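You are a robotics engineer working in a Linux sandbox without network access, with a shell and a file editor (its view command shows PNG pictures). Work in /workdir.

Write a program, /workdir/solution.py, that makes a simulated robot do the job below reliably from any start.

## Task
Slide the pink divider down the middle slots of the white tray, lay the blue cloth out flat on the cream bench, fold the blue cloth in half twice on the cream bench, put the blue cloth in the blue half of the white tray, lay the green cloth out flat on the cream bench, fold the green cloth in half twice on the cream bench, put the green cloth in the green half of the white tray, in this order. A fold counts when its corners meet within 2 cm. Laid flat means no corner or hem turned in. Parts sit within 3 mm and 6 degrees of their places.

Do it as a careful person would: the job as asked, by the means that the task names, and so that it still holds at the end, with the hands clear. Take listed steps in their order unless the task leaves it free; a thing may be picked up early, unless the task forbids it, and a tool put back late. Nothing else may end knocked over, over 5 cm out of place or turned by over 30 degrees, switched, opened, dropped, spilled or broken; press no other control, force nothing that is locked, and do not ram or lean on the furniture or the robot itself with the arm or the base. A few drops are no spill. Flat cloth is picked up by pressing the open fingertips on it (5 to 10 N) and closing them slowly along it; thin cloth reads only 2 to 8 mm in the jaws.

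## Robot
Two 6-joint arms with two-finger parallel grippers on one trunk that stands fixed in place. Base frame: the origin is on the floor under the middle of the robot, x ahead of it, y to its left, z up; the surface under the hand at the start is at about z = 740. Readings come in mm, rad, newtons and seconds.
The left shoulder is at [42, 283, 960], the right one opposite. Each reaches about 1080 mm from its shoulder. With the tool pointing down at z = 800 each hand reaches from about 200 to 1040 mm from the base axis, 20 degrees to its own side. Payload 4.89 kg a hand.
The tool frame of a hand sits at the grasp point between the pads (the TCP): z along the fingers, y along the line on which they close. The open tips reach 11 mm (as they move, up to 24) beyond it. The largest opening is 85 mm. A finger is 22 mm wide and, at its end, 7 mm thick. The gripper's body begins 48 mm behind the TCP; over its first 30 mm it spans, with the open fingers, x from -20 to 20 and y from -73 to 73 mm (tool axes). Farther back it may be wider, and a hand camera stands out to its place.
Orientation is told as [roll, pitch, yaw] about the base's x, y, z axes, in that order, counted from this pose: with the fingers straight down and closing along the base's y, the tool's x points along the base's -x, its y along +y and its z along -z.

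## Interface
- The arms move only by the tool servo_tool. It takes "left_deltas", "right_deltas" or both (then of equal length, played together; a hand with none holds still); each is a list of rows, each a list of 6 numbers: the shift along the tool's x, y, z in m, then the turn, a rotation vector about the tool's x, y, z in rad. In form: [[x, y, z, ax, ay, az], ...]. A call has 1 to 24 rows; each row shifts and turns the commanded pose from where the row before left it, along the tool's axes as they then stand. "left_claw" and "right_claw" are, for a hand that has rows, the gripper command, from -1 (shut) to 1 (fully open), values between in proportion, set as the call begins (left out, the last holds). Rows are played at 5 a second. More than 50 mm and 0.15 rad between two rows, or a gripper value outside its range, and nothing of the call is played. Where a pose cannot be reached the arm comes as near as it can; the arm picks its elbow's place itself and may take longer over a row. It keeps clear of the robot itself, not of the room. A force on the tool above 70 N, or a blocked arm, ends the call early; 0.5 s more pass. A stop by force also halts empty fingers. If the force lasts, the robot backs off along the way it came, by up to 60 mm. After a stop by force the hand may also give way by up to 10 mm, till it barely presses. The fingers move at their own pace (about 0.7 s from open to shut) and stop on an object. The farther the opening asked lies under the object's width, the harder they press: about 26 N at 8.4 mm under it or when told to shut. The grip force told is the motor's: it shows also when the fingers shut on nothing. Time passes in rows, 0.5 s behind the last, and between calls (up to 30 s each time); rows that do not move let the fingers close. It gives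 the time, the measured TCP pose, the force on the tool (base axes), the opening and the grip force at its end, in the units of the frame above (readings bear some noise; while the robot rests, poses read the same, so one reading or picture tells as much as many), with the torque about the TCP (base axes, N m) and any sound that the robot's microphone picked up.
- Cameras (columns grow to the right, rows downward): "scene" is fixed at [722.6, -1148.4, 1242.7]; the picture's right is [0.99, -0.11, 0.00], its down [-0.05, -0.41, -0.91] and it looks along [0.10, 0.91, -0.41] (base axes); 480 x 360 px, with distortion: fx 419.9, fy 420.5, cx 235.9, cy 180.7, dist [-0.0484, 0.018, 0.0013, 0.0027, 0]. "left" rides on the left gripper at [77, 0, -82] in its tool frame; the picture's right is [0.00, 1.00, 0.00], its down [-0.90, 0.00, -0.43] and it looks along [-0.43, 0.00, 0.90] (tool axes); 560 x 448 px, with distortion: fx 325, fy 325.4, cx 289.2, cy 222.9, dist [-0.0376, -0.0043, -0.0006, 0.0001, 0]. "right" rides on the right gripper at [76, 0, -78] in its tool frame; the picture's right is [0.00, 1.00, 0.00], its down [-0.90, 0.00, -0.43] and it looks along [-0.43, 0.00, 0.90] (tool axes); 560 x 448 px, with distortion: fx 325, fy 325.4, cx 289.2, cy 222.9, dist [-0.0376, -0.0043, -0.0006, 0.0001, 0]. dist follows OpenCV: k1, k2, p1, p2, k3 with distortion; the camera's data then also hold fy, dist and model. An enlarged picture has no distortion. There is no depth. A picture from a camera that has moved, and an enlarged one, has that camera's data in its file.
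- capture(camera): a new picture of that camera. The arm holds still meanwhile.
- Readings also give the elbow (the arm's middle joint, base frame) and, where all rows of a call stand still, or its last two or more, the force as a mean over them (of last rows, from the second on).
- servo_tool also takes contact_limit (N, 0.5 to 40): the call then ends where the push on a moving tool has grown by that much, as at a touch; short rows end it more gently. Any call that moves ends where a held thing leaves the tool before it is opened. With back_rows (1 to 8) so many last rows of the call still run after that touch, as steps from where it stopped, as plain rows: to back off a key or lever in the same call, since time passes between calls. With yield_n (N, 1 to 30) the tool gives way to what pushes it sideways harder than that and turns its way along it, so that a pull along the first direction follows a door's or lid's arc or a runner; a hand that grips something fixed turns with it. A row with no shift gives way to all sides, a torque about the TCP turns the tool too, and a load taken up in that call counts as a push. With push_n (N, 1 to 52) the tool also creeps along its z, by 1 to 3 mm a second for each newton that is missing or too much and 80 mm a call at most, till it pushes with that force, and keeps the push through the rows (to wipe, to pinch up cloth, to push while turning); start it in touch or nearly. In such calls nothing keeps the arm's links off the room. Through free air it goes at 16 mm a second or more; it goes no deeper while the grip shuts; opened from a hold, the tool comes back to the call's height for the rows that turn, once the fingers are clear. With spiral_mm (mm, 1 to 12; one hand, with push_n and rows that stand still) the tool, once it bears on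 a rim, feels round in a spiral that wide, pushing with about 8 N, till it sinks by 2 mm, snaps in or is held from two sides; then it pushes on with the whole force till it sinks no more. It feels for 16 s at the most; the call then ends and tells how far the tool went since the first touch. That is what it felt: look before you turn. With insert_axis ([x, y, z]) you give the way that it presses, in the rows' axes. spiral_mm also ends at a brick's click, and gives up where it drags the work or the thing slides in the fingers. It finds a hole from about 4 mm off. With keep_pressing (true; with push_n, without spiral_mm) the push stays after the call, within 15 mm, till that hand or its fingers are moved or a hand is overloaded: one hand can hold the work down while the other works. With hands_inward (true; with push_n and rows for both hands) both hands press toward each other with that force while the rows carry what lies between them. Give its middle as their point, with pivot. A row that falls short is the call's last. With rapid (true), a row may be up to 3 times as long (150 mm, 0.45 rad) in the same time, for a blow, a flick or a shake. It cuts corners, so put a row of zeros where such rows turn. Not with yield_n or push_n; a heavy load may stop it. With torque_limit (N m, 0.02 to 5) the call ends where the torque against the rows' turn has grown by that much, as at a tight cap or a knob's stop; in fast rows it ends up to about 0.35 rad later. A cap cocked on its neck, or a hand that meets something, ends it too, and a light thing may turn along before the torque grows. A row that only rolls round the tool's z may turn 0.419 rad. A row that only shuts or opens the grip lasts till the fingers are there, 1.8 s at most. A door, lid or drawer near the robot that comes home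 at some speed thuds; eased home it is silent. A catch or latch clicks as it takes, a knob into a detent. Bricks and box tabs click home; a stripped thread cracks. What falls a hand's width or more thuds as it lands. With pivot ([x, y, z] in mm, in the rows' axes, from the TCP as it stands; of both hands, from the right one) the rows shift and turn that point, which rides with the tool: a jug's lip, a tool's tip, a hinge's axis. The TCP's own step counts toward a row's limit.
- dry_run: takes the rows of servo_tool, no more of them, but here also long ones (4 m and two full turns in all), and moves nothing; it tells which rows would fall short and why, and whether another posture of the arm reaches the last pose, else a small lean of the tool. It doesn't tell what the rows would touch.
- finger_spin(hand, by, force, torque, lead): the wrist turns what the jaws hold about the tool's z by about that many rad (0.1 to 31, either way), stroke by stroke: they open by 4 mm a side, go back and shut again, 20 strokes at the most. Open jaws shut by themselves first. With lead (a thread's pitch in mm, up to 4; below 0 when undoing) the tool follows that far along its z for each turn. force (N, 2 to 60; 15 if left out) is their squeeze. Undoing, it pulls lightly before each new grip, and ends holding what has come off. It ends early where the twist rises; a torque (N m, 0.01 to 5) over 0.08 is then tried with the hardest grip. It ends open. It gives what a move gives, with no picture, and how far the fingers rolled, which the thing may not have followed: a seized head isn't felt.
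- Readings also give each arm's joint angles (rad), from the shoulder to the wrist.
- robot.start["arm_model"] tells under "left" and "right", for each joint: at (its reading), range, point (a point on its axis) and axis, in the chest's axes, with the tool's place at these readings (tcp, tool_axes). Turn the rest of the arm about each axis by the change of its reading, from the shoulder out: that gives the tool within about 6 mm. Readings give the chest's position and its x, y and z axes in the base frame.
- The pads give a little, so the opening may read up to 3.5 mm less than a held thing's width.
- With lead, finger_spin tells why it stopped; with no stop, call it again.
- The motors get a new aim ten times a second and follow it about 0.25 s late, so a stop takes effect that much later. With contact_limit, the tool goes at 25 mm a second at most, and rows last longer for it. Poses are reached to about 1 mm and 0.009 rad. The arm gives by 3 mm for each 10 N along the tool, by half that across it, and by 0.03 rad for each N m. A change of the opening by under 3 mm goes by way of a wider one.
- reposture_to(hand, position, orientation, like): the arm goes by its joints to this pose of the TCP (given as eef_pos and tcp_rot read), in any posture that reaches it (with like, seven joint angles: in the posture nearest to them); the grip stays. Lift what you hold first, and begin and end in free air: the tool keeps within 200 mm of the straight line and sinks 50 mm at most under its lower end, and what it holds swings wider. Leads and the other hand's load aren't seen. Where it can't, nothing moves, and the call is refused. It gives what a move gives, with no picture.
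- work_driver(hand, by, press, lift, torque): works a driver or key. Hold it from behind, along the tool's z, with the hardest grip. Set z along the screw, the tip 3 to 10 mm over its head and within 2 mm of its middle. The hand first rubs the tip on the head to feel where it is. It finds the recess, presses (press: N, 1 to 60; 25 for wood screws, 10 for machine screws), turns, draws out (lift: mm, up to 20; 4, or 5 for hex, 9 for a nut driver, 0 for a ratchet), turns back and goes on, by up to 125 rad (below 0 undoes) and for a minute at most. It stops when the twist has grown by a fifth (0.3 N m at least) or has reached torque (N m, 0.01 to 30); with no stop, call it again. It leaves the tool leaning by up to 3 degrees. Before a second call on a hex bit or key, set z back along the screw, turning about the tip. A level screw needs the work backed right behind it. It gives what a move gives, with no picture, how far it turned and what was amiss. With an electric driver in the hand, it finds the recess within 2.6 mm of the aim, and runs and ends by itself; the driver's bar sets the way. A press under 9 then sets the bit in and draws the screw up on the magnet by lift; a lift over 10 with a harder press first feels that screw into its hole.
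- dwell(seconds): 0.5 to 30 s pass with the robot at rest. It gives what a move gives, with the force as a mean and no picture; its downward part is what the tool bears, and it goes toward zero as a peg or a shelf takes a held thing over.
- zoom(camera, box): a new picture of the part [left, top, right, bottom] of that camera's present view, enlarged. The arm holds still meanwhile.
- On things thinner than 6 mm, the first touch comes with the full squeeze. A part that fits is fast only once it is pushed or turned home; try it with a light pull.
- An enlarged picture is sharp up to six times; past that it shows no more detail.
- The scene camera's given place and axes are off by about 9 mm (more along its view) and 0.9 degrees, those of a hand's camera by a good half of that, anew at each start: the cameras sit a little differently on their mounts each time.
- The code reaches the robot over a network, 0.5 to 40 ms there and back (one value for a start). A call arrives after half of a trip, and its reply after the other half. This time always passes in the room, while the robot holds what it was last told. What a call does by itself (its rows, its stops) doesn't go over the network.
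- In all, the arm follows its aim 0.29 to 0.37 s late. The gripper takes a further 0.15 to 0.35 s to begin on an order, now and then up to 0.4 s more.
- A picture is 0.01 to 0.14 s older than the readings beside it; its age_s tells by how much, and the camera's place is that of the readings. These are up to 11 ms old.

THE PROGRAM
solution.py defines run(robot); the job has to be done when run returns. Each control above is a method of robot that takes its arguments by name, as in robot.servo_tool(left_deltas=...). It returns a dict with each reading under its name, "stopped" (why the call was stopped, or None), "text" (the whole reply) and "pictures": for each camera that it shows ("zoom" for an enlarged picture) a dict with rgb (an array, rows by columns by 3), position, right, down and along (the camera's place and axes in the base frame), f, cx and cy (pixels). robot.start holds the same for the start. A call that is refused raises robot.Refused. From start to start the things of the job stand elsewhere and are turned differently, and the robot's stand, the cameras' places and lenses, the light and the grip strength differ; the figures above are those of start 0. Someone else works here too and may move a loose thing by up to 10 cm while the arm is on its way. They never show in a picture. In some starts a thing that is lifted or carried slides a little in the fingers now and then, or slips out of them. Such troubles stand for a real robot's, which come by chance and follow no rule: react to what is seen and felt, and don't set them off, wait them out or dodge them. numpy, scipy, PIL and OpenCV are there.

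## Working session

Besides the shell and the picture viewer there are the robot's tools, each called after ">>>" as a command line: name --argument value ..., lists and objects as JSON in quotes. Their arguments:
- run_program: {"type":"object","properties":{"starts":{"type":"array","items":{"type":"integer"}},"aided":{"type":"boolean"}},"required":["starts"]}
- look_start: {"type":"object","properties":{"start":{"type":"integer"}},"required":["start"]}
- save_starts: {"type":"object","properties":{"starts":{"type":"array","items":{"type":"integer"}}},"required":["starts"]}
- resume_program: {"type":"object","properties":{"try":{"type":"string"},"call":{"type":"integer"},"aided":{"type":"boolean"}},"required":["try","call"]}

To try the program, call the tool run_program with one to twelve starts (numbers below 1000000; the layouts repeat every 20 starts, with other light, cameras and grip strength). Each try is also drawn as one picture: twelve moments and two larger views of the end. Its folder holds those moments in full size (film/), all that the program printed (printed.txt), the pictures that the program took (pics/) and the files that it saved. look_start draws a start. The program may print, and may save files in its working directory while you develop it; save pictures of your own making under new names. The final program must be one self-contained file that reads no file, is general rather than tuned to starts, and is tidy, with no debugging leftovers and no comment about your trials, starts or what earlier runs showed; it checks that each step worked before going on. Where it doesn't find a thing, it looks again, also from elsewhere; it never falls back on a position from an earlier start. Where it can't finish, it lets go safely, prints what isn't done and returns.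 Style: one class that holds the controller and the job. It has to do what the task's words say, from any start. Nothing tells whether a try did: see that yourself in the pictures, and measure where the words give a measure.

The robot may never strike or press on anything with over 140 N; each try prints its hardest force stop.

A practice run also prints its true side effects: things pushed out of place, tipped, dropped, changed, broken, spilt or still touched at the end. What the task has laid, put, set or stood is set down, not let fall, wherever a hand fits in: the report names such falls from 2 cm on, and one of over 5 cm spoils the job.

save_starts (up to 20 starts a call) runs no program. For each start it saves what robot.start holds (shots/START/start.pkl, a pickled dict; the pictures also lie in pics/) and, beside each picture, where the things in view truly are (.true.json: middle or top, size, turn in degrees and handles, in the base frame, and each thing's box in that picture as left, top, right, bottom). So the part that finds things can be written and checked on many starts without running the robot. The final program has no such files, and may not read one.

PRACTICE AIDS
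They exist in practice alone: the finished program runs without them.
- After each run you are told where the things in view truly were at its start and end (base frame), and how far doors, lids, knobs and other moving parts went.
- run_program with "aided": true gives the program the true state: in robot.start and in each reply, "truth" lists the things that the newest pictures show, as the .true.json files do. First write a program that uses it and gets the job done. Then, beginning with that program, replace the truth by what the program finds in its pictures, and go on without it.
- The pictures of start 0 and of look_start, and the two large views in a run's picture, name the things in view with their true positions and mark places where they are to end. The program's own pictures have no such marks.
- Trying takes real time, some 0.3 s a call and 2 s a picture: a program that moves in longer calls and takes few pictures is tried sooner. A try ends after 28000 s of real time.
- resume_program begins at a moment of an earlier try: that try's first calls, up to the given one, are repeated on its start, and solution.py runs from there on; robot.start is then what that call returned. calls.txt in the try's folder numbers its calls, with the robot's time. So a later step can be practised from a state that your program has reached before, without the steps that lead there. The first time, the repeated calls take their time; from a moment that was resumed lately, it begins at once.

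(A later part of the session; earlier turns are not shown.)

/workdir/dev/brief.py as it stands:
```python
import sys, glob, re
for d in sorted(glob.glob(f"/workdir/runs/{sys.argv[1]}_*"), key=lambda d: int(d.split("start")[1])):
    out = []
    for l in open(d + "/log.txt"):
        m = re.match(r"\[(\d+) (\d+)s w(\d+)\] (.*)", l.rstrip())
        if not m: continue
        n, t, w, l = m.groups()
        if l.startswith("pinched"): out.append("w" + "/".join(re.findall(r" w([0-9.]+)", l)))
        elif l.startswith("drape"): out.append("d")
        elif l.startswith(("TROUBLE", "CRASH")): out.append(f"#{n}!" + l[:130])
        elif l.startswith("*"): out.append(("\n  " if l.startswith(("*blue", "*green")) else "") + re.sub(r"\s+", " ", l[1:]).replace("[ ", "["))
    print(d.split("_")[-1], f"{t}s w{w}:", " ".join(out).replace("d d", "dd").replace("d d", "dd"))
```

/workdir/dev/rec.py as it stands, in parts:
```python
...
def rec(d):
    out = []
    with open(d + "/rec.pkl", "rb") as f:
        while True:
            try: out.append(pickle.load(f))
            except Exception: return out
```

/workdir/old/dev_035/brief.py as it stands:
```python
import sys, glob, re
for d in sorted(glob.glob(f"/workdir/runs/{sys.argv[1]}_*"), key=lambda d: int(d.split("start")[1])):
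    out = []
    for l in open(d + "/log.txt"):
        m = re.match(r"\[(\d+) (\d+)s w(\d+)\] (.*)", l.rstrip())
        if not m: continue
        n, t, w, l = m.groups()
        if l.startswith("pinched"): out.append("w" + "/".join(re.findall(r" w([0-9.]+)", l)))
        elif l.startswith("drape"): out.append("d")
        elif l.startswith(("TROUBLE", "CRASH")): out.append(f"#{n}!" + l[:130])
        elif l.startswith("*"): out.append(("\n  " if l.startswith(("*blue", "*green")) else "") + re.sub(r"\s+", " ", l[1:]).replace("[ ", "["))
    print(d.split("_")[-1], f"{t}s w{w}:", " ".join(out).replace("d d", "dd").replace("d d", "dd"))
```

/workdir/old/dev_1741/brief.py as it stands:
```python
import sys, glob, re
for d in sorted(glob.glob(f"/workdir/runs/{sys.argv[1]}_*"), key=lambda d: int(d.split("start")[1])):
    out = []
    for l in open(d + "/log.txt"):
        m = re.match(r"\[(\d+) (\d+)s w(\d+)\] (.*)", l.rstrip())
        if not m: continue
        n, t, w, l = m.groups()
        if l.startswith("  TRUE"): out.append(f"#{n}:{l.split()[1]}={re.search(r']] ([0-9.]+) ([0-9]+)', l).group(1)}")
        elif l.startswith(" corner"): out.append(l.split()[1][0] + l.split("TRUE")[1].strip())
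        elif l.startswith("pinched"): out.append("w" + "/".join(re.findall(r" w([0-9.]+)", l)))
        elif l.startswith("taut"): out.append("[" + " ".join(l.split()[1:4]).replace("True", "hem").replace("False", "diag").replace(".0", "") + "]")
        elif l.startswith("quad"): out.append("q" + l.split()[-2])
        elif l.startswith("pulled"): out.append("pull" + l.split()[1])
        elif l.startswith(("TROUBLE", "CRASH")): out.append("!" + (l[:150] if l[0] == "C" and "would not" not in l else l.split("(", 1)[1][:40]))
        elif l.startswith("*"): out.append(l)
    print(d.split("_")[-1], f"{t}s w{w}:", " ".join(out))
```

>>> run_program --starts '[119,123,6,17,18,0,1,2,4,5,7,12]' --aided true

```text
start 119: the program ran to its end; ended at 491 s after 285 calls; force stops 1, the hardest at 70 N; side effects: green wiper on the floor; picture: runs/036_start119/film.png
truly, at the start (base frame, mm): pink divider middle [870.0, -97.0, 769.0], turned -83.0 degrees; blue cloth middle [591.0, 192.0, 758.0], its own corners [[541.0, 289.0, 742.0], [538.0, 195.0, 741.0], [585.0, 93.0, 741.0], [669.0, 233.0, 742.0]], 31% lying open; cream bench top [768.0, -76.0, 740.0], turned -90.0 degrees; blue half of the white tray top [582.0, -386.0, 743.0], turned -90.0 degrees; green cloth middle [808.0, 244.0, 755.0], its own corners [[793.0, 214.0, 745.0], [809.0, 119.0, 741.0], [855.0, 172.0, 741.0], [855.0, 356.0, 741.0]], 37% lying open; green half of the white tray top [774.0, -386.0, 743.0], turned -90.0 degrees; white cloth tray middle [678.0, -386.0, 758.0], turned -90.0 degrees; wooden stand middle [870.0, -97.0, 749.0], turned -83.0 degrees
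truly, at the end (base frame, mm): pink divider middle [677.0, -384.0, 769.0], turned -90.0 degrees; blue cloth middle [577.0, -379.0, 748.0], its own corners [[518.0, -312.0, 745.0], [515.0, -318.0, 755.0], [517.0, -313.0, 751.0], [521.0, -311.0, 745.0]], 25% lying open; cream bench top [768.0, -76.0, 740.0], turned -90.0 degrees; blue half of the white tray top [581.0, -384.0, 743.0], turned -90.0 degrees; green cloth middle [462.0, 30.0, 8.0], its own corners [[395.0, -136.0, 7.0], [565.0, -12.0, 3.0], [484.0, 205.0, 5.0], [556.0, 57.0, 1.0]], 39% lying open; green half of the white tray top [773.0, -385.0, 743.0], turned -90.0 degrees; white cloth tray middle [677.0, -384.0, 758.0], turned -90.0 degrees; orange club t-shirt middle [671.0, 648.0, 785.0], its own corners (two of the hem, then the upper outer ends) [[630.0, 577.0, 742.0], [657.0, 615.0, 741.0], [790.0, 589.0, 745.0], [702.0, 582.0, 744.0]], the middle of its top edge [697.0, 645.0, 841.0], 14% lying open
truly, parts that move: second window handle turns from 0 (shut) to 90 (open) degrees: 0 at the start, 0 to 0 on the way, 0 at the end
Starting over: the green cloth was not found.
Starting over: the green cloth was not found.
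Starting over: the green cloth was not found.
Starting over: the green cloth was not found.
Starting over: the green cloth was not found.
Stopped: the green cloth could not be put away. Not done: lay the green cloth out flat; fold the green cloth twice; put the green cloth in the tray.

start 123: the program ran to its end; ended at 1005 s after 559 calls; force stops 0; side effects: none; picture: runs/036_start123/film.png
truly, at the start (base frame, mm): pink divider middle [910.0, -87.0, 769.0], turned -82.0 degrees; blue cloth middle [591.0, 192.0, 758.0], its own corners [[541.0, 289.0, 742.0], [538.0, 195.0, 741.0], [585.0, 93.0, 741.0], [669.0, 233.0, 742.0]], 31% lying open; cream bench top [768.0, -76.0, 740.0], turned -90.0 degrees; blue half of the white tray top [582.0, -386.0, 743.0], turned -90.0 degrees; green cloth middle [808.0, 244.0, 755.0], its own corners [[793.0, 214.0, 745.0], [809.0, 119.0, 741.0], [855.0, 172.0, 741.0], [855.0, 356.0, 741.0]], 37% lying open; green half of the white tray top [774.0, -386.0, 743.0], turned -90.0 degrees; white cloth tray middle [678.0, -386.0, 758.0], turned -90.0 degrees; wooden stand middle [910.0, -87.0, 749.0], turned -82.0 degrees
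truly, at the end (base frame, mm): pink divider middle [678.0, -384.0, 769.0], turned 90.0 degrees; blue cloth middle [571.0, -395.0, 750.0], its own corners [[512.0, -324.0, 745.0], [514.0, -323.0, 745.0], [492.0, -350.0, 745.0], [520.0, -323.0, 746.0]], 27% lying open; cream bench top [768.0, -76.0, 740.0], turned -90.0 degrees; blue half of the white tray top [582.0, -385.0, 743.0], turned -90.0 degrees; green cloth middle [759.0, -373.0, 753.0], its own corners [[716.0, -299.0, 745.0], [716.0, -305.0, 748.0], [715.0, -303.0, 746.0], [712.0, -306.0, 746.0]], 25% lying open; green half of the white tray top [774.0, -385.0, 743.0], turned -90.0 degrees; white cloth tray middle [678.0, -385.0, 758.0], turned -90.0 degrees; orange club t-shirt middle [671.0, 648.0, 785.0], its own corners (two of the hem, then the upper outer ends) [[630.0, 577.0, 742.0], [657.0, 615.0, 741.0], [790.0, 589.0, 745.0], [702.0, 582.0, 744.0]], the middle of its top edge [697.0, 645.0, 841.0], 14% lying open
Starting over: the green cloth does not lie neatly in the tray.

start 6: the program ran to its end; ended at 537 s after 310 calls; force stops 0; side effects: none; picture: runs/036_start6/film.png
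truly, at the start (base frame, mm): pink divider middle [834.0, 20.0, 769.0], turned -71.0 degrees; blue cloth middle [591.0, 192.0, 758.0], its own corners [[541.0, 290.0, 742.0], [538.0, 196.0, 741.0], [584.0, 94.0, 741.0], [669.0, 233.0, 742.0]], 31% lying open; cream bench top [768.0, -76.0, 740.0], turned -90.0 degrees; blue half of the white tray top [582.0, -386.0, 743.0], turned -90.0 degrees; green cloth middle [808.0, 245.0, 755.0], its own corners [[793.0, 214.0, 745.0], [809.0, 119.0, 741.0], [855.0, 172.0, 741.0], [855.0, 357.0, 741.0]], 37% lying open; green half of the white tray top [774.0, -386.0, 743.0], turned -90.0 degrees; white cloth tray middle [678.0, -386.0, 758.0], turned -90.0 degrees; wooden stand middle [834.0, 20.0, 749.0], turned -71.0 degrees
truly, at the end (base frame, mm): pink divider middle [678.0, -385.0, 769.0], turned -90.0 degrees; blue cloth middle [579.0, -392.0, 746.0], its own corners [[515.0, -329.0, 745.0], [518.0, -336.0, 763.0], [516.0, -324.0, 746.0], [513.0, -328.0, 746.0]], 27% lying open; cream bench top [768.0, -76.0, 740.0], turned -90.0 degrees; blue half of the white tray top [582.0, -386.0, 743.0], turned -90.0 degrees; green cloth middle [769.0, -386.0, 751.0], its own corners [[706.0, -330.0, 745.0], [709.0, -334.0, 745.0], [706.0, -327.0, 748.0], [705.0, -327.0, 747.0]], 24% lying open; green half of the white tray top [774.0, -385.0, 743.0], turned -90.0 degrees; white cloth tray middle [678.0, -385.0, 758.0], turned -90.0 degrees; orange club t-shirt middle [671.0, 648.0, 785.0], its own corners (two of the hem, then the upper outer ends) [[630.0, 577.0, 742.0], [656.0, 616.0, 741.0], [789.0, 590.0, 745.0], [702.0, 583.0, 744.0]], the middle of its top edge [697.0, 646.0, 841.0], 14% lying open

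start 17: the program ran to its end; ended at 504 s after 299 calls; force stops 0; side effects: none; picture: runs/036_start17/film.png
truly, at the start (base frame, mm): pink divider middle [871.0, -9.0, 769.0], turned -120.0 degrees; blue cloth middle [591.0, 192.0, 758.0], its own corners [[541.0, 289.0, 742.0], [538.0, 195.0, 741.0], [585.0, 93.0, 741.0], [669.0, 233.0, 742.0]], 31% lying open; cream bench top [768.0, -76.0, 740.0], turned -90.0 degrees; blue half of the white tray top [582.0, -386.0, 743.0], turned -90.0 degrees; green cloth middle [808.0, 244.0, 755.0], its own corners [[793.0, 214.0, 745.0], [809.0, 119.0, 741.0], [855.0, 172.0, 741.0], [855.0, 356.0, 741.0]], 37% lying open; green half of the white tray top [774.0, -386.0, 743.0], turned -90.0 degrees; white cloth tray middle [678.0, -386.0, 758.0], turned -90.0 degrees
truly, at the end (base frame, mm): pink divider middle [676.0, -384.0, 769.0], turned -90.0 degrees; blue cloth middle [565.0, -384.0, 755.0], its own corners [[516.0, -320.0, 745.0], [534.0, -295.0, 746.0], [516.0, -324.0, 746.0], [522.0, -321.0, 747.0]], 25% lying open; cream bench top [768.0, -76.0, 740.0], turned -90.0 degrees; blue half of the white tray top [580.0, -384.0, 743.0], turned -90.0 degrees; green cloth middle [766.0, -374.0, 749.0], its own corners [[704.0, -309.0, 745.0], [715.0, -314.0, 745.0], [702.0, -313.0, 764.0], [706.0, -307.0, 748.0]], 25% lying open; green half of the white tray top [772.0, -384.0, 743.0], turned -90.0 degrees; white cloth tray middle [676.0, -384.0, 758.0], turned -90.0 degrees; orange club t-shirt middle [671.0, 648.0, 785.0], its own corners (two of the hem, then the upper outer ends) [[630.0, 577.0, 742.0], [657.0, 615.0, 741.0], [790.0, 589.0, 745.0], [702.0, 582.0, 744.0]],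 the middle of its top edge [697.0, 645.0, 841.0], 14% lying open

start 18: the program ran to its end; ended at 493 s after 292 calls; force stops 0; side effects: none; picture: runs/036_start18/film.png
truly, at the start (base frame, mm): pink divider middle [857.0, 8.0, 769.0], turned -75.0 degrees; blue cloth middle [591.0, 192.0, 758.0], its own corners [[541.0, 289.0, 742.0], [538.0, 195.0, 741.0], [585.0, 93.0, 741.0], [669.0, 233.0, 742.0]], 31% lying open; cream bench top [768.0, -76.0, 740.0], turned -90.0 degrees; blue half of the white tray top [582.0, -386.0, 743.0], turned -90.0 degrees; green cloth middle [808.0, 244.0, 755.0], its own corners [[793.0, 214.0, 745.0], [809.0, 119.0, 741.0], [855.0, 172.0, 741.0], [855.0, 356.0, 741.0]], 37% lying open; green half of the white tray top [774.0, -386.0, 743.0], turned -90.0 degrees; white cloth tray middle [678.0, -386.0, 758.0], turned -90.0 degrees; wooden stand middle [857.0, 8.0, 749.0], turned -75.0 degrees
truly, at the end (base frame, mm): pink divider middle [678.0, -385.0, 769.0], turned -90.0 degrees; blue cloth middle [579.0, -396.0, 747.0], its own corners [[514.0, -333.0, 747.0], [518.0, -327.0, 746.0], [525.0, -325.0, 746.0], [516.0, -335.0, 745.0]], 27% lying open; cream bench top [768.0, -76.0, 740.0], turned -90.0 degrees; blue half of the white tray top [582.0, -385.0, 743.0], turned -90.0 degrees; green cloth middle [769.0, -387.0, 753.0], its own corners [[713.0, -323.0, 745.0], [713.0, -325.0, 748.0], [711.0, -320.0, 746.0], [714.0, -324.0, 746.0]], 24% lying open; green half of the white tray top [774.0, -385.0, 743.0], turned -90.0 degrees; white cloth tray middle [678.0, -385.0, 758.0], turned -90.0 degrees; orange club t-shirt middle [671.0, 648.0, 785.0], its own corners (two of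 the hem, then the upper outer ends) [[630.0, 577.0, 742.0], [657.0, 615.0, 741.0], [790.0, 589.0, 745.0], [702.0, 582.0, 744.0]], the middle of its top edge [697.0, 645.0, 841.0], 14% lying open

start 0: the program ran to its end; ended at 521 s after 302 calls; force stops 0; side effects: none; picture: runs/036_start0/film.png
truly, at the start (base frame, mm): pink divider middle [882.0, -98.0, 769.0], turned -117.0 degrees; blue cloth middle [591.0, 192.0, 758.0], its own corners [[541.0, 289.0, 742.0], [538.0, 195.0, 741.0], [585.0, 93.0, 741.0], [669.0, 233.0, 742.0]], 31% lying open; cream bench top [768.0, -76.0, 740.0], turned -90.0 degrees; blue half of the white tray top [582.0, -386.0, 743.0], turned -90.0 degrees; green cloth middle [808.0, 244.0, 755.0], its own corners [[793.0, 214.0, 745.0], [809.0, 119.0, 741.0], [855.0, 172.0, 741.0], [855.0, 356.0, 741.0]], 37% lying open; green half of the white tray top [774.0, -386.0, 743.0], turned -90.0 degrees; white cloth tray middle [678.0, -386.0, 758.0], turned -90.0 degrees
truly, at the end (base frame, mm): pink divider middle [677.0, -385.0, 769.0], turned -90.0 degrees; blue cloth middle [568.0, -379.0, 750.0], its own corners [[500.0, -321.0, 745.0], [497.0, -327.0, 745.0], [510.0, -329.0, 748.0], [511.0, -326.0, 746.0]], 27% lying open; cream bench top [768.0, -76.0, 740.0], turned -90.0 degrees; blue half of the white tray top [581.0, -385.0, 743.0], turned -90.0 degrees; green cloth middle [768.0, -388.0, 747.0], its own corners [[706.0, -326.0, 747.0], [709.0, -322.0, 747.0], [705.0, -321.0, 746.0], [709.0, -324.0, 745.0]], 26% lying open; green half of the white tray top [773.0, -385.0, 743.0], turned -90.0 degrees; white cloth tray middle [677.0, -385.0, 758.0], turned -90.0 degrees; orange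 club t-shirt middle [671.0, 648.0, 785.0], its own corners (two of the hem, then the upper outer ends) [[630.0, 577.0, 742.0], [657.0, 615.0, 741.0], [790.0, 589.0, 745.0], [702.0, 582.0, 744.0]], the middle of its top edge [697.0, 645.0, 841.0], 14% lying open

start 1: the program ran to its end; ended at 568 s after 315 calls; force stops 0; side effects: none; picture: runs/036_start1/film.png
truly, at the start (base frame, mm): pink divider middle [885.0, -176.0, 769.0], turned -54.0 degrees; blue cloth middle [591.0, 192.0, 758.0], its own corners [[541.0, 289.0, 742.0], [538.0, 195.0, 741.0], [585.0, 93.0, 741.0], [669.0, 233.0, 742.0]], 31% lying open; cream bench top [768.0, -76.0, 740.0], turned -90.0 degrees; blue half of the white tray top [582.0, -386.0, 743.0], turned -90.0 degrees; green cloth middle [808.0, 244.0, 755.0], its own corners [[793.0, 214.0, 745.0], [809.0, 119.0, 741.0], [855.0, 172.0, 741.0], [855.0, 356.0, 741.0]], 37% lying open; green half of the white tray top [774.0, -386.0, 743.0], turned -90.0 degrees; white cloth tray middle [678.0, -386.0, 758.0], turned -90.0 degrees; wooden stand middle [885.0, -176.0, 749.0], turned -54.0 degrees
truly, at the end (base frame, mm): pink divider middle [678.0, -384.0, 769.0], turned -90.0 degrees; blue cloth middle [569.0, -384.0, 753.0], its own corners [[518.0, -317.0, 745.0], [526.0, -303.0, 745.0], [517.0, -322.0, 749.0], [521.0, -319.0, 748.0]], 24% lying open; cream bench top [768.0, -76.0, 740.0], turned -90.0 degrees; blue half of the white tray top [582.0, -384.0, 743.0], turned -90.0 degrees; green cloth middle [769.0, -385.0, 749.0], its own corners [[707.0, -321.0, 745.0], [721.0, -330.0, 745.0], [702.0, -326.0, 763.0], [707.0, -322.0, 759.0]], 26% lying open; green half of the white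 tray top [774.0, -384.0, 743.0], turned -90.0 degrees; white cloth tray middle [678.0, -384.0, 758.0], turned -90.0 degrees; orange club t-shirt middle [671.0, 648.0, 785.0], its own corners (two of the hem, then the upper outer ends) [[630.0, 577.0, 742.0], [657.0, 615.0, 741.0], [790.0, 589.0, 745.0], [702.0, 582.0, 744.0]], the middle of its top edge [697.0, 645.0, 841.0], 14% lying open

start 2: the program ran to its end; ended at 1087 s after 584 calls; force stops 0; side effects: none; picture: runs/036_start2/film.png
truly, at the start (base frame, mm): pink divider middle [886.0, -69.0, 769.0], turned -53.0 degrees; blue cloth middle [591.0, 192.0, 758.0], its own corners [[541.0, 289.0, 742.0], [538.0, 195.0, 741.0], [585.0, 93.0, 741.0], [669.0, 233.0, 742.0]], 31% lying open; cream bench top [768.0, -76.0, 740.0], turned -90.0 degrees; blue half of the white tray top [582.0, -386.0, 743.0], turned -90.0 degrees; green cloth middle [808.0, 244.0, 755.0], its own corners [[793.0, 214.0, 745.0], [809.0, 119.0, 741.0], [855.0, 172.0, 741.0], [855.0, 356.0, 741.0]], 37% lying open; green half of the white tray top [774.0, -386.0, 743.0], turned -90.0 degrees; white cloth tray middle [678.0, -386.0, 758.0], turned -90.0 degrees
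truly, at the end (base frame, mm): pink divider middle [678.0, -384.0, 769.0], turned -90.0 degrees; blue cloth middle [575.0, -390.0, 751.0], its own corners [[512.0, -326.0, 752.0], [515.0, -326.0, 747.0], [513.0, -327.0, 746.0], [513.0, -335.0, 750.0]], 25% lying open; cream bench top [768.0, -76.0, 740.0], turned -90.0 degrees; blue half of the white tray top [582.0, -384.0, 743.0], turned -90.0 degrees; green cloth middle [769.0, -384.0, 747.0], its own corners [[702.0, -321.0, 745.0], [711.0, -320.0, 745.0], [703.0, -323.0, 750.0], [704.0, -323.0, 747.0]], 25% lying open; green half of the white tray top [774.0, -383.0, 743.0], turned -90.0 degrees; white cloth tray middle [678.0, -383.0, 758.0], turned -90.0 degrees; orange club t-shirt middle [671.0, 648.0, 785.0], its own corners (two of the hem, then the upper outer ends) [[630.0, 577.0, 742.0], [657.0, 615.0, 741.0], [790.0, 589.0, 745.0], [702.0, 582.0, 744.0]], the middle of its top edge [697.0, 645.0, 841.0], 14% lying open
Starting over: the blue cloth does not lie neatly.
Starting over: the blue cloth would not lie flat.

start 4: the program ran to its end; ended at 1100 s after 611 calls; force stops 0; side effects: none; picture: runs/036_start4/film.png
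truly, at the start (base frame, mm): pink divider middle [907.0, -119.0, 769.0], turned -115.0 degrees; blue cloth middle [591.0, 192.0, 758.0], its own corners [[541.0, 290.0, 742.0], [538.0, 196.0, 741.0], [584.0, 94.0, 741.0], [669.0, 233.0, 742.0]], 31% lying open; cream bench top [768.0, -76.0, 740.0], turned -90.0 degrees; blue half of the white tray top [582.0, -386.0, 743.0], turned -90.0 degrees; green cloth middle [808.0, 245.0, 755.0], its own corners [[793.0, 214.0, 745.0], [809.0, 119.0, 741.0], [855.0, 172.0, 741.0], [855.0, 357.0, 741.0]], 37% lying open; green half of the white tray top [774.0, -386.0, 743.0], turned -90.0 degrees; white cloth tray middle [678.0, -386.0, 758.0], turned -90.0 degrees
truly, at the end (base frame, mm): pink divider middle [678.0, -384.0, 769.0], turned -90.0 degrees; blue cloth middle [575.0, -382.0, 751.0], its own corners [[517.0, -320.0, 746.0], [519.0, -319.0, 745.0], [523.0, -320.0, 745.0], [515.0, -333.0, 745.0]], 24% lying open; cream bench top [768.0, -76.0, 740.0], turned -90.0 degrees; blue half of the white tray top [582.0, -385.0, 743.0], turned -90.0 degrees; green cloth middle [771.0, -390.0, 746.0], its own corners [[708.0, -327.0, 745.0], [710.0, -326.0, 747.0], [712.0, -320.0, 746.0], [707.0, -322.0, 746.0]], 26% lying open; green half of the white tray top [774.0, -384.0, 743.0], turned -90.0 degrees; white cloth tray middle [678.0, -385.0, 758.0], turned -90.0 degrees; orange club t-shirt middle [671.0, 648.0, 785.0], its own corners (two of the hem, then the upper outer ends) [[630.0, 577.0, 742.0], [656.0, 616.0, 741.0], [789.0, 590.0, 745.0], [702.0, 583.0, 744.0]], the middle of its top edge [697.0, 646.0, 841.0], 14% lying open
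Starting over: the green cloth does not lie neatly.
Starting over: the green cloth would not lie flat.

start 5: the program ran to its end; ended at 615 s after 350 calls; force stops 0; side effects: none; picture: runs/036_start5/film.png
truly, at the start (base frame, mm): pink divider middle [869.0, -150.0, 769.0], turned -118.0 degrees; blue cloth middle [591.0, 192.0, 758.0], its own corners [[541.0, 289.0, 742.0], [538.0, 195.0, 741.0], [585.0, 93.0, 741.0], [669.0, 233.0, 742.0]], 31% lying open; cream bench top [768.0, -76.0, 740.0], turned -90.0 degrees; blue half of the white tray top [582.0, -386.0, 743.0], turned -90.0 degrees; green cloth middle [808.0, 244.0, 755.0], its own corners [[793.0, 214.0, 745.0], [809.0, 119.0, 741.0], [855.0, 172.0, 741.0], [855.0, 356.0, 741.0]], 37% lying open; green half of the white tray top [774.0, -386.0, 743.0], turned -90.0 degrees; white cloth tray middle [678.0, -386.0, 758.0], turned -90.0 degrees; orange club t-shirt middle [671.0, 648.0, 785.0], its own corners (two of the hem, then the upper outer ends) [[630.0, 577.0, 742.0], [657.0, 615.0, 741.0], [790.0, 589.0, 745.0], [702.0, 582.0, 744.0]], the middle of its top edge [697.0, 645.0, 841.0], 14% lying open
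truly, at the end (base frame, mm): pink divider middle [677.0, -384.0, 769.0], turned -90.0 degrees; blue cloth middle [566.0, -380.0, 754.0], its own corners [[527.0, -312.0, 765.0], [522.0, -315.0, 761.0], [523.0, -307.0, 757.0], [525.0, -318.0, 763.0]], 25% lying open; cream bench top [768.0, -76.0, 740.0], turned -90.0 degrees; blue half of the white tray top [581.0, -385.0, 743.0], turned -90.0 degrees; green cloth middle [768.0, -387.0, 751.0], its own corners [[716.0, -314.0, 746.0], [719.0, -314.0, 745.0], [719.0, -319.0, 745.0], [710.0, -324.0, 754.0]], 25% lying open; green half of the white tray top [773.0, -384.0, 743.0], turned -90.0 degrees; white cloth tray middle [677.0, -384.0, 758.0], turned -90.0 degrees; orange club t-shirt middle [671.0, 648.0, 785.0], its own corners (two of the hem, then the upper outer ends) [[630.0, 577.0, 742.0], [657.0, 615.0, 741.0], [790.0, 589.0, 745.0], [702.0, 582.0, 744.0]], the middle of its top edge [697.0, 645.0, 841.0], 14% lying open

start 7: the program ran to its end; ended at 524 s after 304 calls; force stops 0; side effects: none; picture: runs/036_start7/film.png
truly, at the start (base frame, mm): pink divider middle [902.0, -150.0, 769.0], turned -94.0 degrees; blue cloth middle [591.0, 192.0, 758.0], its own corners [[541.0, 289.0, 742.0], [538.0, 195.0, 741.0], [585.0, 93.0, 741.0], [669.0, 233.0, 742.0]], 31% lying open; cream bench top [768.0, -76.0, 740.0], turned -90.0 degrees; blue half of the white tray top [582.0, -386.0, 743.0], turned -90.0 degrees; green cloth middle [808.0, 244.0, 755.0], its own corners [[793.0, 214.0, 745.0], [809.0, 119.0, 741.0], [855.0, 172.0, 741.0], [855.0, 356.0, 741.0]], 37% lying open; green half of the white tray top [774.0, -386.0, 743.0], turned -90.0 degrees; white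 cloth tray middle [678.0, -386.0, 758.0], turned -90.0 degrees; wooden stand middle [902.0, -150.0, 749.0], turned -94.0 degrees
truly, at the end (base frame, mm): pink divider middle [677.0, -385.0, 769.0], turned -90.0 degrees; blue cloth middle [576.0, -383.0, 749.0], its own corners [[510.0, -324.0, 755.0], [514.0, -326.0, 754.0], [518.0, -321.0, 745.0], [511.0, -326.0, 756.0]], 25% lying open; cream bench top [768.0, -76.0, 740.0], turned -90.0 degrees; blue half of the white tray top [582.0, -385.0, 743.0], turned -90.0 degrees; green cloth middle [759.0, -383.0, 749.0], its own corners [[708.0, -308.0, 745.0], [711.0, -307.0, 745.0], [702.0, -322.0, 752.0], [709.0, -310.0, 747.0]], 26% lying open; green half of the white tray top [774.0, -385.0, 743.0], turned -90.0 degrees; white cloth tray middle [678.0, -385.0, 758.0], turned -90.0 degrees; orange club t-shirt middle [671.0, 648.0, 785.0], its own corners (two of the hem, then the upper outer ends) [[630.0, 577.0, 742.0], [657.0, 615.0, 741.0], [790.0, 589.0, 745.0], [702.0, 582.0, 744.0]], the middle of its top edge [697.0, 645.0, 841.0], 14% lying open

start 12: the program ran to its end; ended at 532 s after 301 calls; force stops 0; side effects: none; picture: runs/036_start12/film.png
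truly, at the start (base frame, mm): pink divider middle [897.0, -122.0, 769.0], turned -71.0 degrees; blue cloth middle [591.0, 192.0, 758.0], its own corners [[541.0, 290.0, 742.0], [538.0, 196.0, 741.0], [584.0, 94.0, 741.0], [669.0, 233.0, 742.0]], 31% lying open; cream bench top [768.0, -76.0, 740.0], turned -90.0 degrees; blue half of the white tray top [582.0, -386.0, 743.0], turned -90.0 degrees; green cloth middle [808.0, 245.0, 755.0], its own corners [[793.0, 214.0, 745.0], [809.0, 119.0, 741.0], [855.0, 172.0, 741.0], [855.0, 357.0, 741.0]], 37% lying open; green half of the white tray top [774.0, -386.0, 743.0], turned -90.0 degrees; white cloth tray middle [678.0, -386.0, 758.0], turned -90.0 degrees; wooden stand middle [897.0, -122.0, 749.0], turned -71.0 degrees
truly, at the end (base frame, mm): pink divider middle [677.0, -386.0, 769.0], turned -90.0 degrees; blue cloth middle [574.0, -383.0, 748.0], its own corners [[510.0, -322.0, 752.0], [511.0, -321.0, 751.0], [513.0, -311.0, 745.0], [513.0, -327.0, 751.0]], 26% lying open; cream bench top [768.0, -76.0, 740.0], turned -90.0 degrees; blue half of the white tray top [581.0, -386.0, 743.0], turned -90.0 degrees; green cloth middle [770.0, -388.0, 747.0], its own corners [[705.0, -321.0, 747.0], [707.0, -325.0, 745.0], [708.0, -324.0, 745.0], [706.0, -329.0, 748.0]], 26% lying open; green half of the white tray top [773.0, -386.0, 743.0], turned -90.0 degrees; white cloth tray middle [677.0, -386.0, 758.0], turned -90.0 degrees; orange club t-shirt middle [671.0, 648.0, 785.0], its own corners (two of the hem, then the upper outer ends) [[630.0, 577.0, 742.0], [656.0, 616.0, 741.0], [789.0, 590.0, 745.0], [702.0, 583.0, 744.0]], the middle of its top edge [697.0, 646.0, 841.0], 14% lying open
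```

```bash
cd /workdir; python3 dev/brief.py 036 | sed 's/F\[[^]]*\]//g' | cut -c1-700
```

```text
start0 518s w1136: in r:[677.2 -385.6 770.9]  w8.1 g25.6 stopped in row 4 (right hand): the force on the tool changed by as much as was asked; the home 0.4 r:[678.3 -386. 794.2]  w6.5 g0.1 stopped in row 15 (right hand): the force on the tool changed by as much as was asked; the 
  blue 22 V0 ddd out [-5. 0.] 1 w1.6/1.5 in [2 18 17] [2 18 21] m1 [3 5] out [-3. 2.] 1 w2.0/2.1 in [2 14 16] [4 -112 15] m2 10 out [2. -0.] 0 w3.1 m2 9 m2 14 seen 1.0 0 0.016 
  green 22 V2 dddd out [1. -2.] 0 w2.0/1.4 in [2 15 17] [1 18 18] m1 [5 5] out [-4. 5.] 1 w2.0/2.0 in [1 13 13] [-1 -110 13] m2 5 out [-0. -0.] 0 w3.3 m2 13 m2 5 seen 1.0 0 0.013
start1 565s w1300: in r:[677.9 -384.9 771.8]  w8.1 g30.6 stopped in row 5 (right hand): the force on the tool changed by as much as was asked; the home 1.0 r:[678.5 -383.8 794. ]  w5.0 g0.1 stopped in row 15 (right hand): the force on the tool changed by as much as was asked; the 
  blue 22 V1 dddd out [-0. -2.] -1 w1.7/1.5 in [2 19 19] [1 21 21] m1 [4 4] out [-6. 2.] 2 w2.1/2.0 in [2 13 11] [3 -111 11] m2 7 out [1. -3.] -1 w2.7 m2 9 m2 21 seen 1.0 0 0.026 
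  green 22 V3 ddddd out [1. -2.] -1 w1.5/1.5 in [2 18 20] [2 20 17] m1 [5 5] out [-3. 0.] 1 w2.1/1.8 in [2 12 17] [1 -112 15] m2 8 out [2. 2.] 0 w3.7 m2 44 m2 26 seen 1.0 0 0.014
start2 1084s w2721: in r:[677.9 -384.9 772.3]  w8.0 g31.6 stopped in row 4 (right hand): the force on the tool changed by as much as was asked; the home 1.4 r:[679.1 -383.5 794.2]  w6.4 g0.1 stopped in row 16 (right hand): the force on the tool changed by as much as was asked; the 
  blue 22 V2 ddd out [-3. -0.] 0 w1.6/1.8 in [2 21 18] [1 17 18] m1 [3 5] #113!TROUBLE the blue cloth does not lie neatly sides:971 < fold:1031 < put_away:1093 m2 271 seen 0.895 6108 0.168 
  blue 22 V2 dd w1.9 shake ddddd w2.3 shake ddddd w4.4 shake dddd w2.0 shake #335!TROUBLE the blue cloth would not lie flat flatten:962 < put_away:1091 m2 194 seen 0.894 3192 0.168 
  blue 22 V2 dddd out [-3. 2.] 0 w1.8/1.7 in [2 20 22] [2 21 17] m1 [5 5] out [-6. -2.] 1 w2.1/2.2 in [1 11 16] [5 -110 15] m2 6 out [-1. -3.] -1 w3.1 m2 23 m2 10 seen 1.0 0 0.014 
  green 22 V0 dd out [-0. -3.] 0 w1.6/1.8 in [2 15 23] [1 20 22] m1 [8 5] out [-7. -1.] 1 out [-4. 2.] 1 w2.0/1.9 in [2 14 19] [1 -112 20] m2 8 out [-1. -1.] 0 w3.5 m2 27 m2 10 seen 1.0 0 0.013
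start4 1097s w2562: in r:[678.3 -385.5 770.1]  w7.9 g44.0 home 0.6 r:[678.3 -386.2 794. ]  w6.7 g0.1 stopped in row 16 (right hand): the force on the tool changed by as much as was asked; the 
  blue 17 V0 dd out [-3. -4.] 1 w1.4/1.5 in [2 20 17] [2 22 19] m1 [7 17] out [-6. 2.] 1 w2.0/1.7 in [1 13 17] [2 -109 17] m2 17 out [-2. -2.] 0 w3.2 m2 18 m2 15 seen 1.0 0 0.033 
  green 17 V2 dddd out [-2. 0.] 1 w1.7/1.6 in [2 19 22] [2 16 18] m1 [2 7] #275!TROUBLE the green cloth does not lie neatly sides:971 < fold:1031 < put_away:1093 m2 273 seen 0.881 556 0.2 
  green 17 V2 dd w2.6 shake dddd w2.0 shake ddddd w1.9 shake dddd w3.5 shake d #509!TROUBLE the green cloth would not lie flat flatten:962 < put_away:1091 m2 291 seen 0.889 0 0.202 
  green 17 V2 d out [-5. 4.] 1 w1.6/1.6 in [1 21 16] [2 17 22] m1 [1 3] out [-5. 3.] 2 w1.9/1.9 in [1 14 15] [2 -115 14] m2 10 out [-2. -2.] 0 w3.1 m2 16 m2 8 seen 1.0 0 0.016
start5 611s w1434: in r:[676.9 -384.2 770.5]  w8.2 g27.1 stopped in row 4 (right hand): the force on the tool changed by as much as was asked; the home 0.9 r:[678.6 -382.4 794.1]  w6.4 g0.1 stopped in row 16 (right hand): the force on the tool changed by as much as was asked; the 
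  blue 17 V1 ddddd out [-3. -1.] 0 w1.5/1.6 in [2 22 18] [1 13 21] m1 [2 7] out [-3. 4.] 1 w2.2/1.9 in [1 13 13] [4 -111 13] m2 9 out [3. -7.] -2 out [2. -3.] 0 w3.2 m2 9 m2 13 seen 1.0 0 0.021 
  green 17 V3 dddddd out [-1. -1.] 0 w1.4/1.3 in [2 18 24] [2 17 23] m1 [7 4] out [-6. 2.] 1 w2.0/2.0 in [1 14 11] [2 -113 9] m2 8 out [-0. 1.] 0 w4.2 m2 28 m2 16 seen 1.0 0 0.021
start6 534s w1234: in r:[678.5 -384.9 772.7]  w8.0 g24.3 home 0.1 r:[678.6 -386. 794.2]  w6.8 g0.0 stopped in row 16 (right hand): the force on the tool changed by as much as was asked; the 
  blue 17 V2 dddddd out [-1. 3.] 0 w1.7/1.6 in [2 20 24] [2 14 17] m1 [2 4] out [-5. -0.] 1 w2.1/2.2 in [0 14 14] [0 -112 13] m2 20 out [-3. -4.] 0 w3.1 m2 14 m2 21 seen 1.0 0 0.011 
  green 17 V0 dd out [-3. 1.] 1 w1.6/1.3 in [1 19 20] [2 18 21] m1 [5 2] out [-5. 3.] 1 w1.9/2.0 in [1 17 11] [3 -118 12] m2 6 out [-4. -2.] 0 w3.1 m2 18 m2 8 seen 1.0 0 0.021
start7 521s w1198: in r:[677.3 -385.6 772.2]  w8.2 g31.6 home 1.0 r:[678.6 -383. 794. ]  w6.5 g0.0 stopped in row 16 (right hand): the force on the tool changed by as much as was asked; the 
  blue 17 V3 dddd out [-3. 2.] 1 w1.7/1.3 in [2 17 18] [1 19 14] m1 [6 15] out [-4. 0.] 1 w1.9/1.8 in [1 13 9] [1 -113 9] m2 8 out [2. 3.] 0 w2.8 m2 42 m2 14 seen 1.0 0 0.018 
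  green 17 V1 dd out [-1. -1.] 0 w1.7/1.4 in [2 15 17] [2 18 21] m1 [7 2] out [-6. -0.] 1 w2.2/2.1 in [1 14 10] [2 -112 12] m2 9 out [-1. -2.] 0 w3.4 m2 15 m2 19 seen 1.0 0 0.029
start12 529s w1216: in r:[677.1 -385.8 774.5]  w8.1 g27.3 home 0.3 r:[677.6 -384.1 794.1]  w6.2 g0.3 stopped in row 15 (right hand): the force on the tool changed by as much as was asked; the 
  blue 17 V0 dddd out [-4. 1.] 1 w1.4/1.3 in [1 23 20] [1 19 22] m1 [8 16] out [-3. 2.] 2 w2.2/2.1 in [1 10 13] [6 -109 12] m2 9 out [1. -0.] -1 w3.3 m2 10 m2 17 seen 1.0 0 0.014 
  green 17 V2 ddd out [-2. -0.] 0 w1.4/1.5 in [2 21 20] [1 14 18] m1 [4 7] out [-6. 4.] 1 w2.0/1.7 in [1 12 13] [5 -111 12] m2 9 out [2. 1.] -1 w3.1 m2 20 m2 8 seen 1.0 0 0.014
start17 500s w1149: in r:[675.8 -384. 774.1]  w8.1 g33.8 stopped in row 4 (right hand): the force on the tool changed by as much as was asked; the home 0.8 r:[675.7 -382.4 794. ]  w5.6 g0.1 stopped in row 15 (right hand): the force on the tool changed by as much as was asked; the 
  blue 22 V1 dddd out [-2. 1.] 0 w1.7/1.7 in [2 16 17] [2 20 23] m1 [3 8] out [-5. 0.] 1 w1.9/2.0 in [2 8 18] [1 -109 18] m2 9 out [-2. -5.] -1 w3.2 m2 10 m2 34 seen 1.0 0 0.056 
  green 22 V3 dd out [-2. -4.] 0 w1.3/1.8 in [2 18 23] [2 19 23] m1 [12 7] out [-2. 0.] 1 w2.1/2.1 in [1 11 21] [-4 -107 23] m2 10 out [-3. -2.] 0 w4.5 m2 44 m2 23 seen 1.0 0 0.013
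start18 490s w1096: in r:[678.1 -385.7 772.9]  w8.1 g26.6 home 0.0 r:[680.9 -387.4 794.1]  w6.6 g0.0 stopped in row 16 (right hand): the force on the tool changed by as much as was asked; the 
  blue 22 V2 dd out [1. -5.] 0 w1.6/1.5 in [2 20 21] [2 19 15] m1 [4 16] out [-3. 2.] 1 w2.0/1.8 in [2 15 16] [7 -114 17] m2 15 out [-5. 0.] 1 w3.3 m2 13 m2 14 seen 1.0 0 0.01 
  green 22 V0 dddd out [-3. -2.] 0 w1.6/1.4 in [2 19 22] [1 18 15] m1 [4 7] out [-4. 3.] 1 w2.1/2.0 in [2 14 18] [3 -114 17] m2 8 out [-1. -2.] 0 w3.3 m2 10 m2 6 seen 1.0 0 0.017
start119 489s w853: in r:[677.1 -383.7 771.1]  w8.1 g27.4 home 1.0 r:[677. -384.7 794.1]  w6.0 g0.0 stopped in row 15 (right hand): the force on the tool changed by as much as was asked; the 
  blue 17 V3 ddd out [-2. -2.] 0 w1.8/1.6 in [2 16 23] [2 15 14] m1 [5 5] out [-7. 1.] 1 w2.1/2.0 in [1 12 16] [2 -113 16] m2 9 out [2. 0.] 0 w4.2 m2 57 m2 14 seen 1.0 0 0.019 
  green 17 V1 d #204!TROUBLE the green cloth was not found find_cloth:590 < flatten:949 < put_away:1091 m2 352 seen 0.875 0 0.223 
  green 17 V1 #224!TROUBLE the green cloth was not found find_cloth:590 < flatten:949 < put_away:1091 m2 352 seen 0.878 0 0.224 
  green 17 V1 #244!TROUBLE the green cloth was not found find_cloth:590 < flatten:949 < put_away:1091 m2 352 seen 0.875 0 0.224 
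  green 17 V1 #264!TROUBLE the green cloth was not found find_cloth:590 < flatten:949 < put_away:1091 m2 352 seen 0.877 0 0.221 
  green 17 V1 #284!TROUBLE the green cloth was not found find_cloth:590 < flatten:949 < put_away:1091 #284!TROUBLE the green cloth could not be put away put_away:1107 < run:1117
start123 1002s w2098: across r:[688.1 -295.4 776.4]  w49.9 g28.7 passed l:[400.2 426. 970.7]  w36.6 g0.0 r:[686.6 -292.8 845.5]  w0.3 g22.8 stopped in row 3 (right hand): the held thing left the tool; the commanded pose is now the across r:[683. -313.6 770.7]  w49.9 g29.1 passed l:[479.7 244.6 939.7]  w36.6 g0.0 r:[664.3 -191. 843.7]  w0.0 g22.2 stopped in row 11 (right hand): the held thing left the tool; the commanded pose is now th across r:[583.3 -378.5 753. ]  w49.8 g29.1 passed l:[580.1 -37.3 851.6]  w8.2 g29.0 r:[640.7 -36.6 846. ]  w49.8 g28.5 in r:[678.5 -385.6 770.5]  w8.2 g29.4 stopped in row 5 (right hand): the force on the tool changed by as much as was asked; the home 0.5 r:[67
  blue 22 V3 dddd out [-3. 1.] 0 w1.5/1.5 in [2 18 22] [2 22 17] m1 [12 18] out [-7. 2.] 1 out [-3. 4.] 0 w2.0/2.0 in [2 9 21] [1 -107 22] m2 9 out [6. 4.] 0 w13.3 m2 190 m2 39 seen 1.0 0 0.016 
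  green 22 V1 ddd out [-1. -2.] 0 w1.4/1.4 in [2 18 23] [2 14 19] m1 [8 7] out [-6. 2.] 1 w2.3/2.2 in [2 12 16] [5 -111 16] m2 9 out [-2. -1.] 0 w3.3 m2 22 m2 16 seen 1.0 0 0.087 #407!TROUBLE the green cloth does not lie neatly in the tray put_away:1101 m2 16 seen 1.0 0 0.093 w5.9 shake 
  green 22 V1 dddd out [-3. 1.] 1 w1.4/1.8 in [2 19 18] [2 16 20] m1 [5 4] out [-8. 2.] 1 out [-2. 4.] 0 w2.1/1.9 in [2 16 20] [0 -111 22] m2 3 out [-0. -2.] 0 w3.2 m2 12 m2 8 seen 1.0 0 0.017
```

```bash
cd /workdir && sed -n '/\*green/,$p' runs/036_start119/log.txt | head -12 | cut -c1-260; cat dev/rec.py; grep -n "unmoved" runs/036_*/log.txt | awk '{print $NF}' | sort -n | head -20 | tr '\n' ' '; grep -h refit runs/036_*/log.txt | cut -d']' -f2- | cut -c1-100 | head -30
```

```text
[175 301s w501] *green 17 V1
[179 306s w550]   TRUE look [[793, 214, 745], [809, 119, 741], [855, 172, 741], [855, 356, 741]] 0.37 788.0 [ 96.4  70.2 184.  155. ]
[179 306s w550] quad [183.7 140.6 185.7 173.7] [194.  281.5] 21.1 163
[179 306s w550] drape 57 spot [643.   0.] back 310
[181 310s w556] unmoved 323 1.0
[187 327s w618] slid l:[679.7  20.5 739.7] F[-0.7  0.9  2.5] w29.8 g0.0 stopped in row 7 (left hand): the force on the tool passed its limit at 70 N (the readings
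[204 354s w660] TROUBLE the green cloth was not found find_cloth:590 < flatten:949 < put_away:1091
[208 361s w668]   TRUE look [[395, -136, 7], [565, -12, 3], [484, 205, 5], [556, 57, 1]] 0.39 41.0 [210.5 231.6 164.6 251.4]
[208 361s w668] *m2 352
[208 361s w668] *seen 0.875 0 0.223
[208 361s w668] *green 17 V1
[224 389s w705] TROUBLE the green cloth was not found find_cloth:590 < flatten:949 < put_away:1091
import pickle
def rec(d):
    out = []
    with open(d + "/rec.pkl", "rb") as f:
        while True:
            try: out.append(pickle.load(f))
            except Exception: return out
0.969 0.981 0.981 0.982 0.985 0.992 0.993 0.994 0.995 0.997 0.998 0.999 1.0 1.0 1.0 1.0 1.0 1.0 1.0 1.0  refit True (32, np.float64(0.12466969745454319)) [ 676.5 -385.6  743.8    0.2]
 refit True (30, np.float64(0.18726548215040592)) [ 676.8 -386.   743.8    0.3]
 refit False (20, np.float64(0.11418136285463043)) [ 678.3 -383.7  743.     0.3]
 refit False (15, np.float64(0.04064713004041789)) [ 678.2 -383.8  743.     0.4]
 refit False (12, np.float64(0.06913666423017881)) [ 677.5 -384.   743.1   -0. ]
 refit True (38, np.float64(0.11024007885137256)) [ 675.8 -385.6  743.8    0.2]
 refit True (28, np.float64(0.1041156188779806)) [ 676.8 -386.2  743.8    0.2]
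 refit False (5, np.float64(0.027884864897167582)) [ 678.2 -384.7  743.4    0.3]
 refit True (39, np.float64(0.33548731588764713)) [ 677.5 -384.9  743.4    0.3]
 refit True (39, np.float64(0.3254279542488798)) [ 677.6 -384.5  743.4    0.4]
 refit False (20, np.float64(0.11160404791926726)) [ 677.1 -383.2  743.2    0.3]
 refit False (15, np.float64(0.11104598362628951)) [ 677.  -383.4  743.2    0.3]
 refit False (18, np.float64(0.05252864650433093)) [ 678.4 -385.9  744.1   -0.3]
 refit True (47, np.float64(0.14768568418863195)) [ 678.9 -385.5  744.1   -0.3]
 refit False (18, np.float64(0.06914904170521714)) [ 678.4 -382.8  742.8    0.4]
 refit True (53, np.float64(0.18280114739937128)) [ 678.5 -383.5  742.8    0.4]
 refit True (41, np.float64(0.24482328109593965)) [ 678.4 -384.8  743.4    0.2]
 refit True (28, np.float64(0.11842399332964777)) [ 678.3 -385.5  743.4    0.2]
 refit False (11, np.float64(0.041925368293729434)) [ 677.4 -384.8  743.2    0.3]
 refit False (16, np.float64(0.08499380075860419)) [ 677.3 -384.7  743.2    0.4]
 refit False (18, np.float64(0.10017339400878122)) [ 678.6 -386.2  744.1    0.2]
 refit True (57, np.float64(0.11908504551354952)) [ 678.6 -386.4  744.1    0.1]
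 refit False (10, np.float64(0.05590933408906088)) [ 677.3 -383.8  743.     0.2]
 refit True (44, np.float64(0.20253866489664119)) [ 677.1 -384.   743.     0.2]
```

View /workdir/runs/036_start119/film.png

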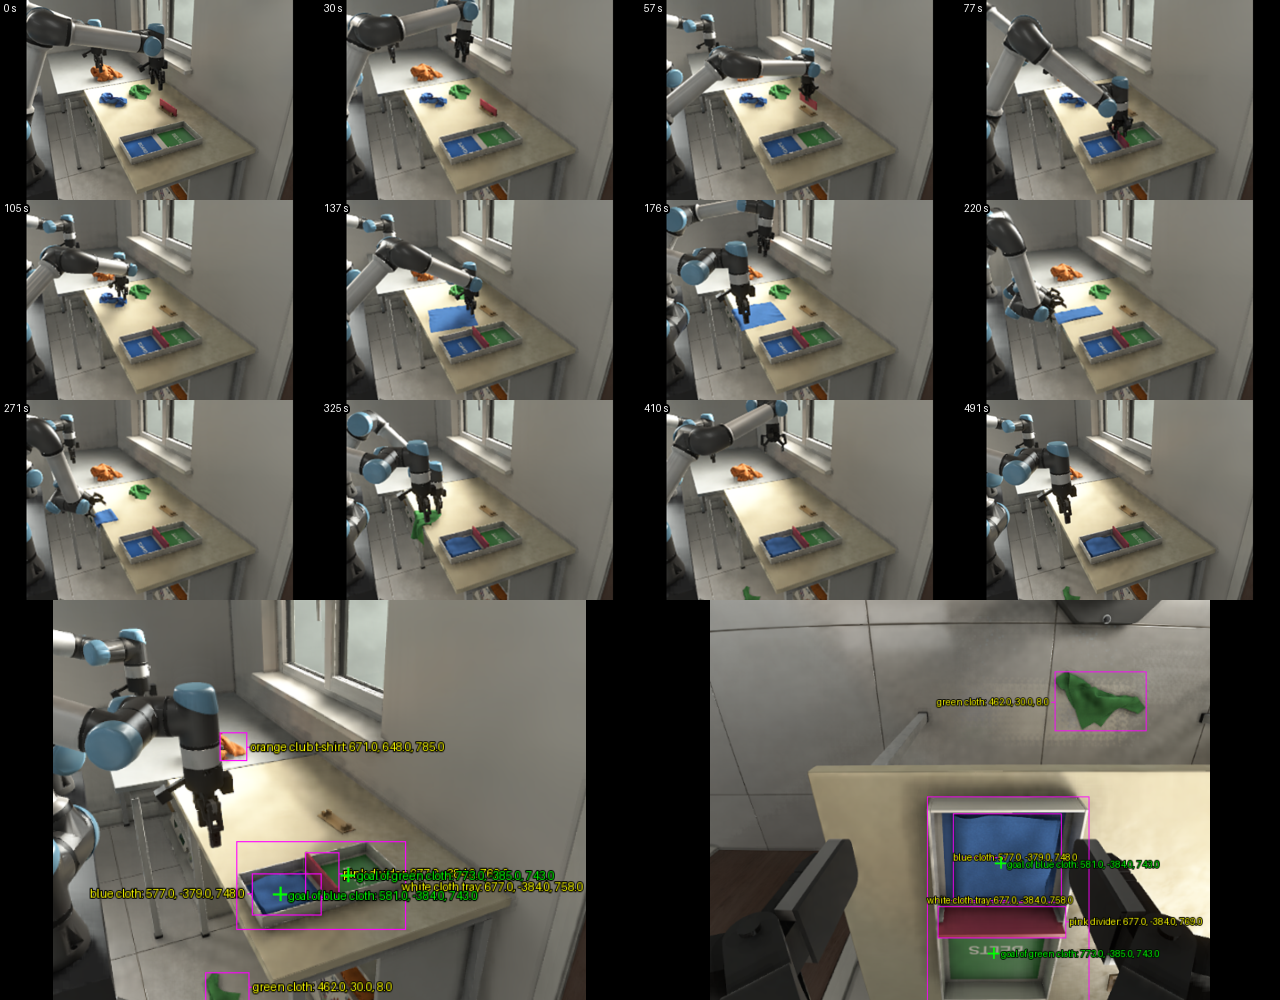

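```bash
cd /workdir && cat > dev/calls.py <<'E'
import sys; sys.path.insert(0,'/workdir/dev')
from rec import rec
import numpy as np
np.set_printoptions(precision=1, suppress=True, linewidth=200)
R = rec("/workdir/runs/" + sys.argv[1])
for n, name, kw, r, p in R:
    if int(sys.argv[2]) <= n <= int(sys.argv[3]):
        if name != "servo_tool": print(n, name, kw); continue
        hs = [h for h in ("left", "right") if h + "_deltas" in kw]
        print(n, round(r["time_s"], 1), {k: (len(v) if "deltas" in k else round(v, 2)) for k, v in kw.items()}, *[f"{h[0]} {np.array(r[h+'_eef_pos'])} rot{np.degrees(r[h+'_tcp_rot'])} F{np.array(r[h+'_ft_force'])} w{r[h+'_gripper_width']}" for h in hs], (r["stopped"] or "")[:int(sys.argv[4]) if len(sys.argv) > 4 else 60])
E
python3 dev/calls.py 036_start119 180 189 600
```

```text
180 310.3 {'left_deltas': 16, 'right_deltas': 16, 'left_claw': -0.29} l [778.1 156.6 868.6] rot[   0.1   -0.1 -123.5] F[-0.4  0.9  0.3] w29.6 r [ 399.9 -428.8  994.2] rot[0.1 0.  0.1] F[0.7 1.2 0.2] w85.3 
181 capture {'camera': 'left'}
182 311.8 {'left_deltas': 4, 'left_claw': -0.29} l [780.3 152.3 776.9] rot[   0.1    0.4 -122.9] F[-0.9 -0.1 -0.4] w29.6 
183 313.1 {'left_deltas': 1, 'contact_limit': 7.0} l [777.9 151.4 765. ] rot[   0.2   -0.1 -122.9] F[-0.3 -0.1  1.6] w30.0 
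184 314.2 {'left_deltas': 2, 'push_n': 7.0, 'left_claw': -0.29} l [778.  151.4 764.8] rot[   0.1    0.  -122.9] F[-1.   0.   6.3] w30.0 
185 319.8 {'left_deltas': 24, 'push_n': 7.0} l [722.7 -62.9 764.7] rot[ -0.3  -0.1 -49.6] F[-1.4 -2.1  7.9] w30.0 
186 325.3 {'left_deltas': 24, 'push_n': 7.0} l [583.8  20.4 764.8] rot[-0.1  0.4 -0.4] F[-1.2  0.3  7.4] w30.0 
187 327.1 {'left_deltas': 9, 'push_n': 7.0} l [680.1  20.5 763.7] rot[ 0.   1.  -0.2] F[-0.7  0.9  2.5] w29.8 stopped in row 7 (left hand): the force on the tool passed its limit at 70 N (the readings are from after the stop); the commanded pose is now the measured one
188 328.3 {'left_deltas': 2} l [679.2  19.9 833.6] rot[ 0.   0.9 -0.2] F[-0.3  0.5 -0.4] w29.8 
189 330.8 {'left_deltas': 9, 'right_deltas': 9, 'left_claw': 1.0} l [ 675.4   38.9 1120.6] rot[-2.9  5.7 -0.4] F[-0.5  0.8 -0.3] w85.2 r [ 400.2 -430.1  993.5] rot[-0.1 -0.2  0.1] F[ 0.3  0.1 -0.2] w85.3 
```

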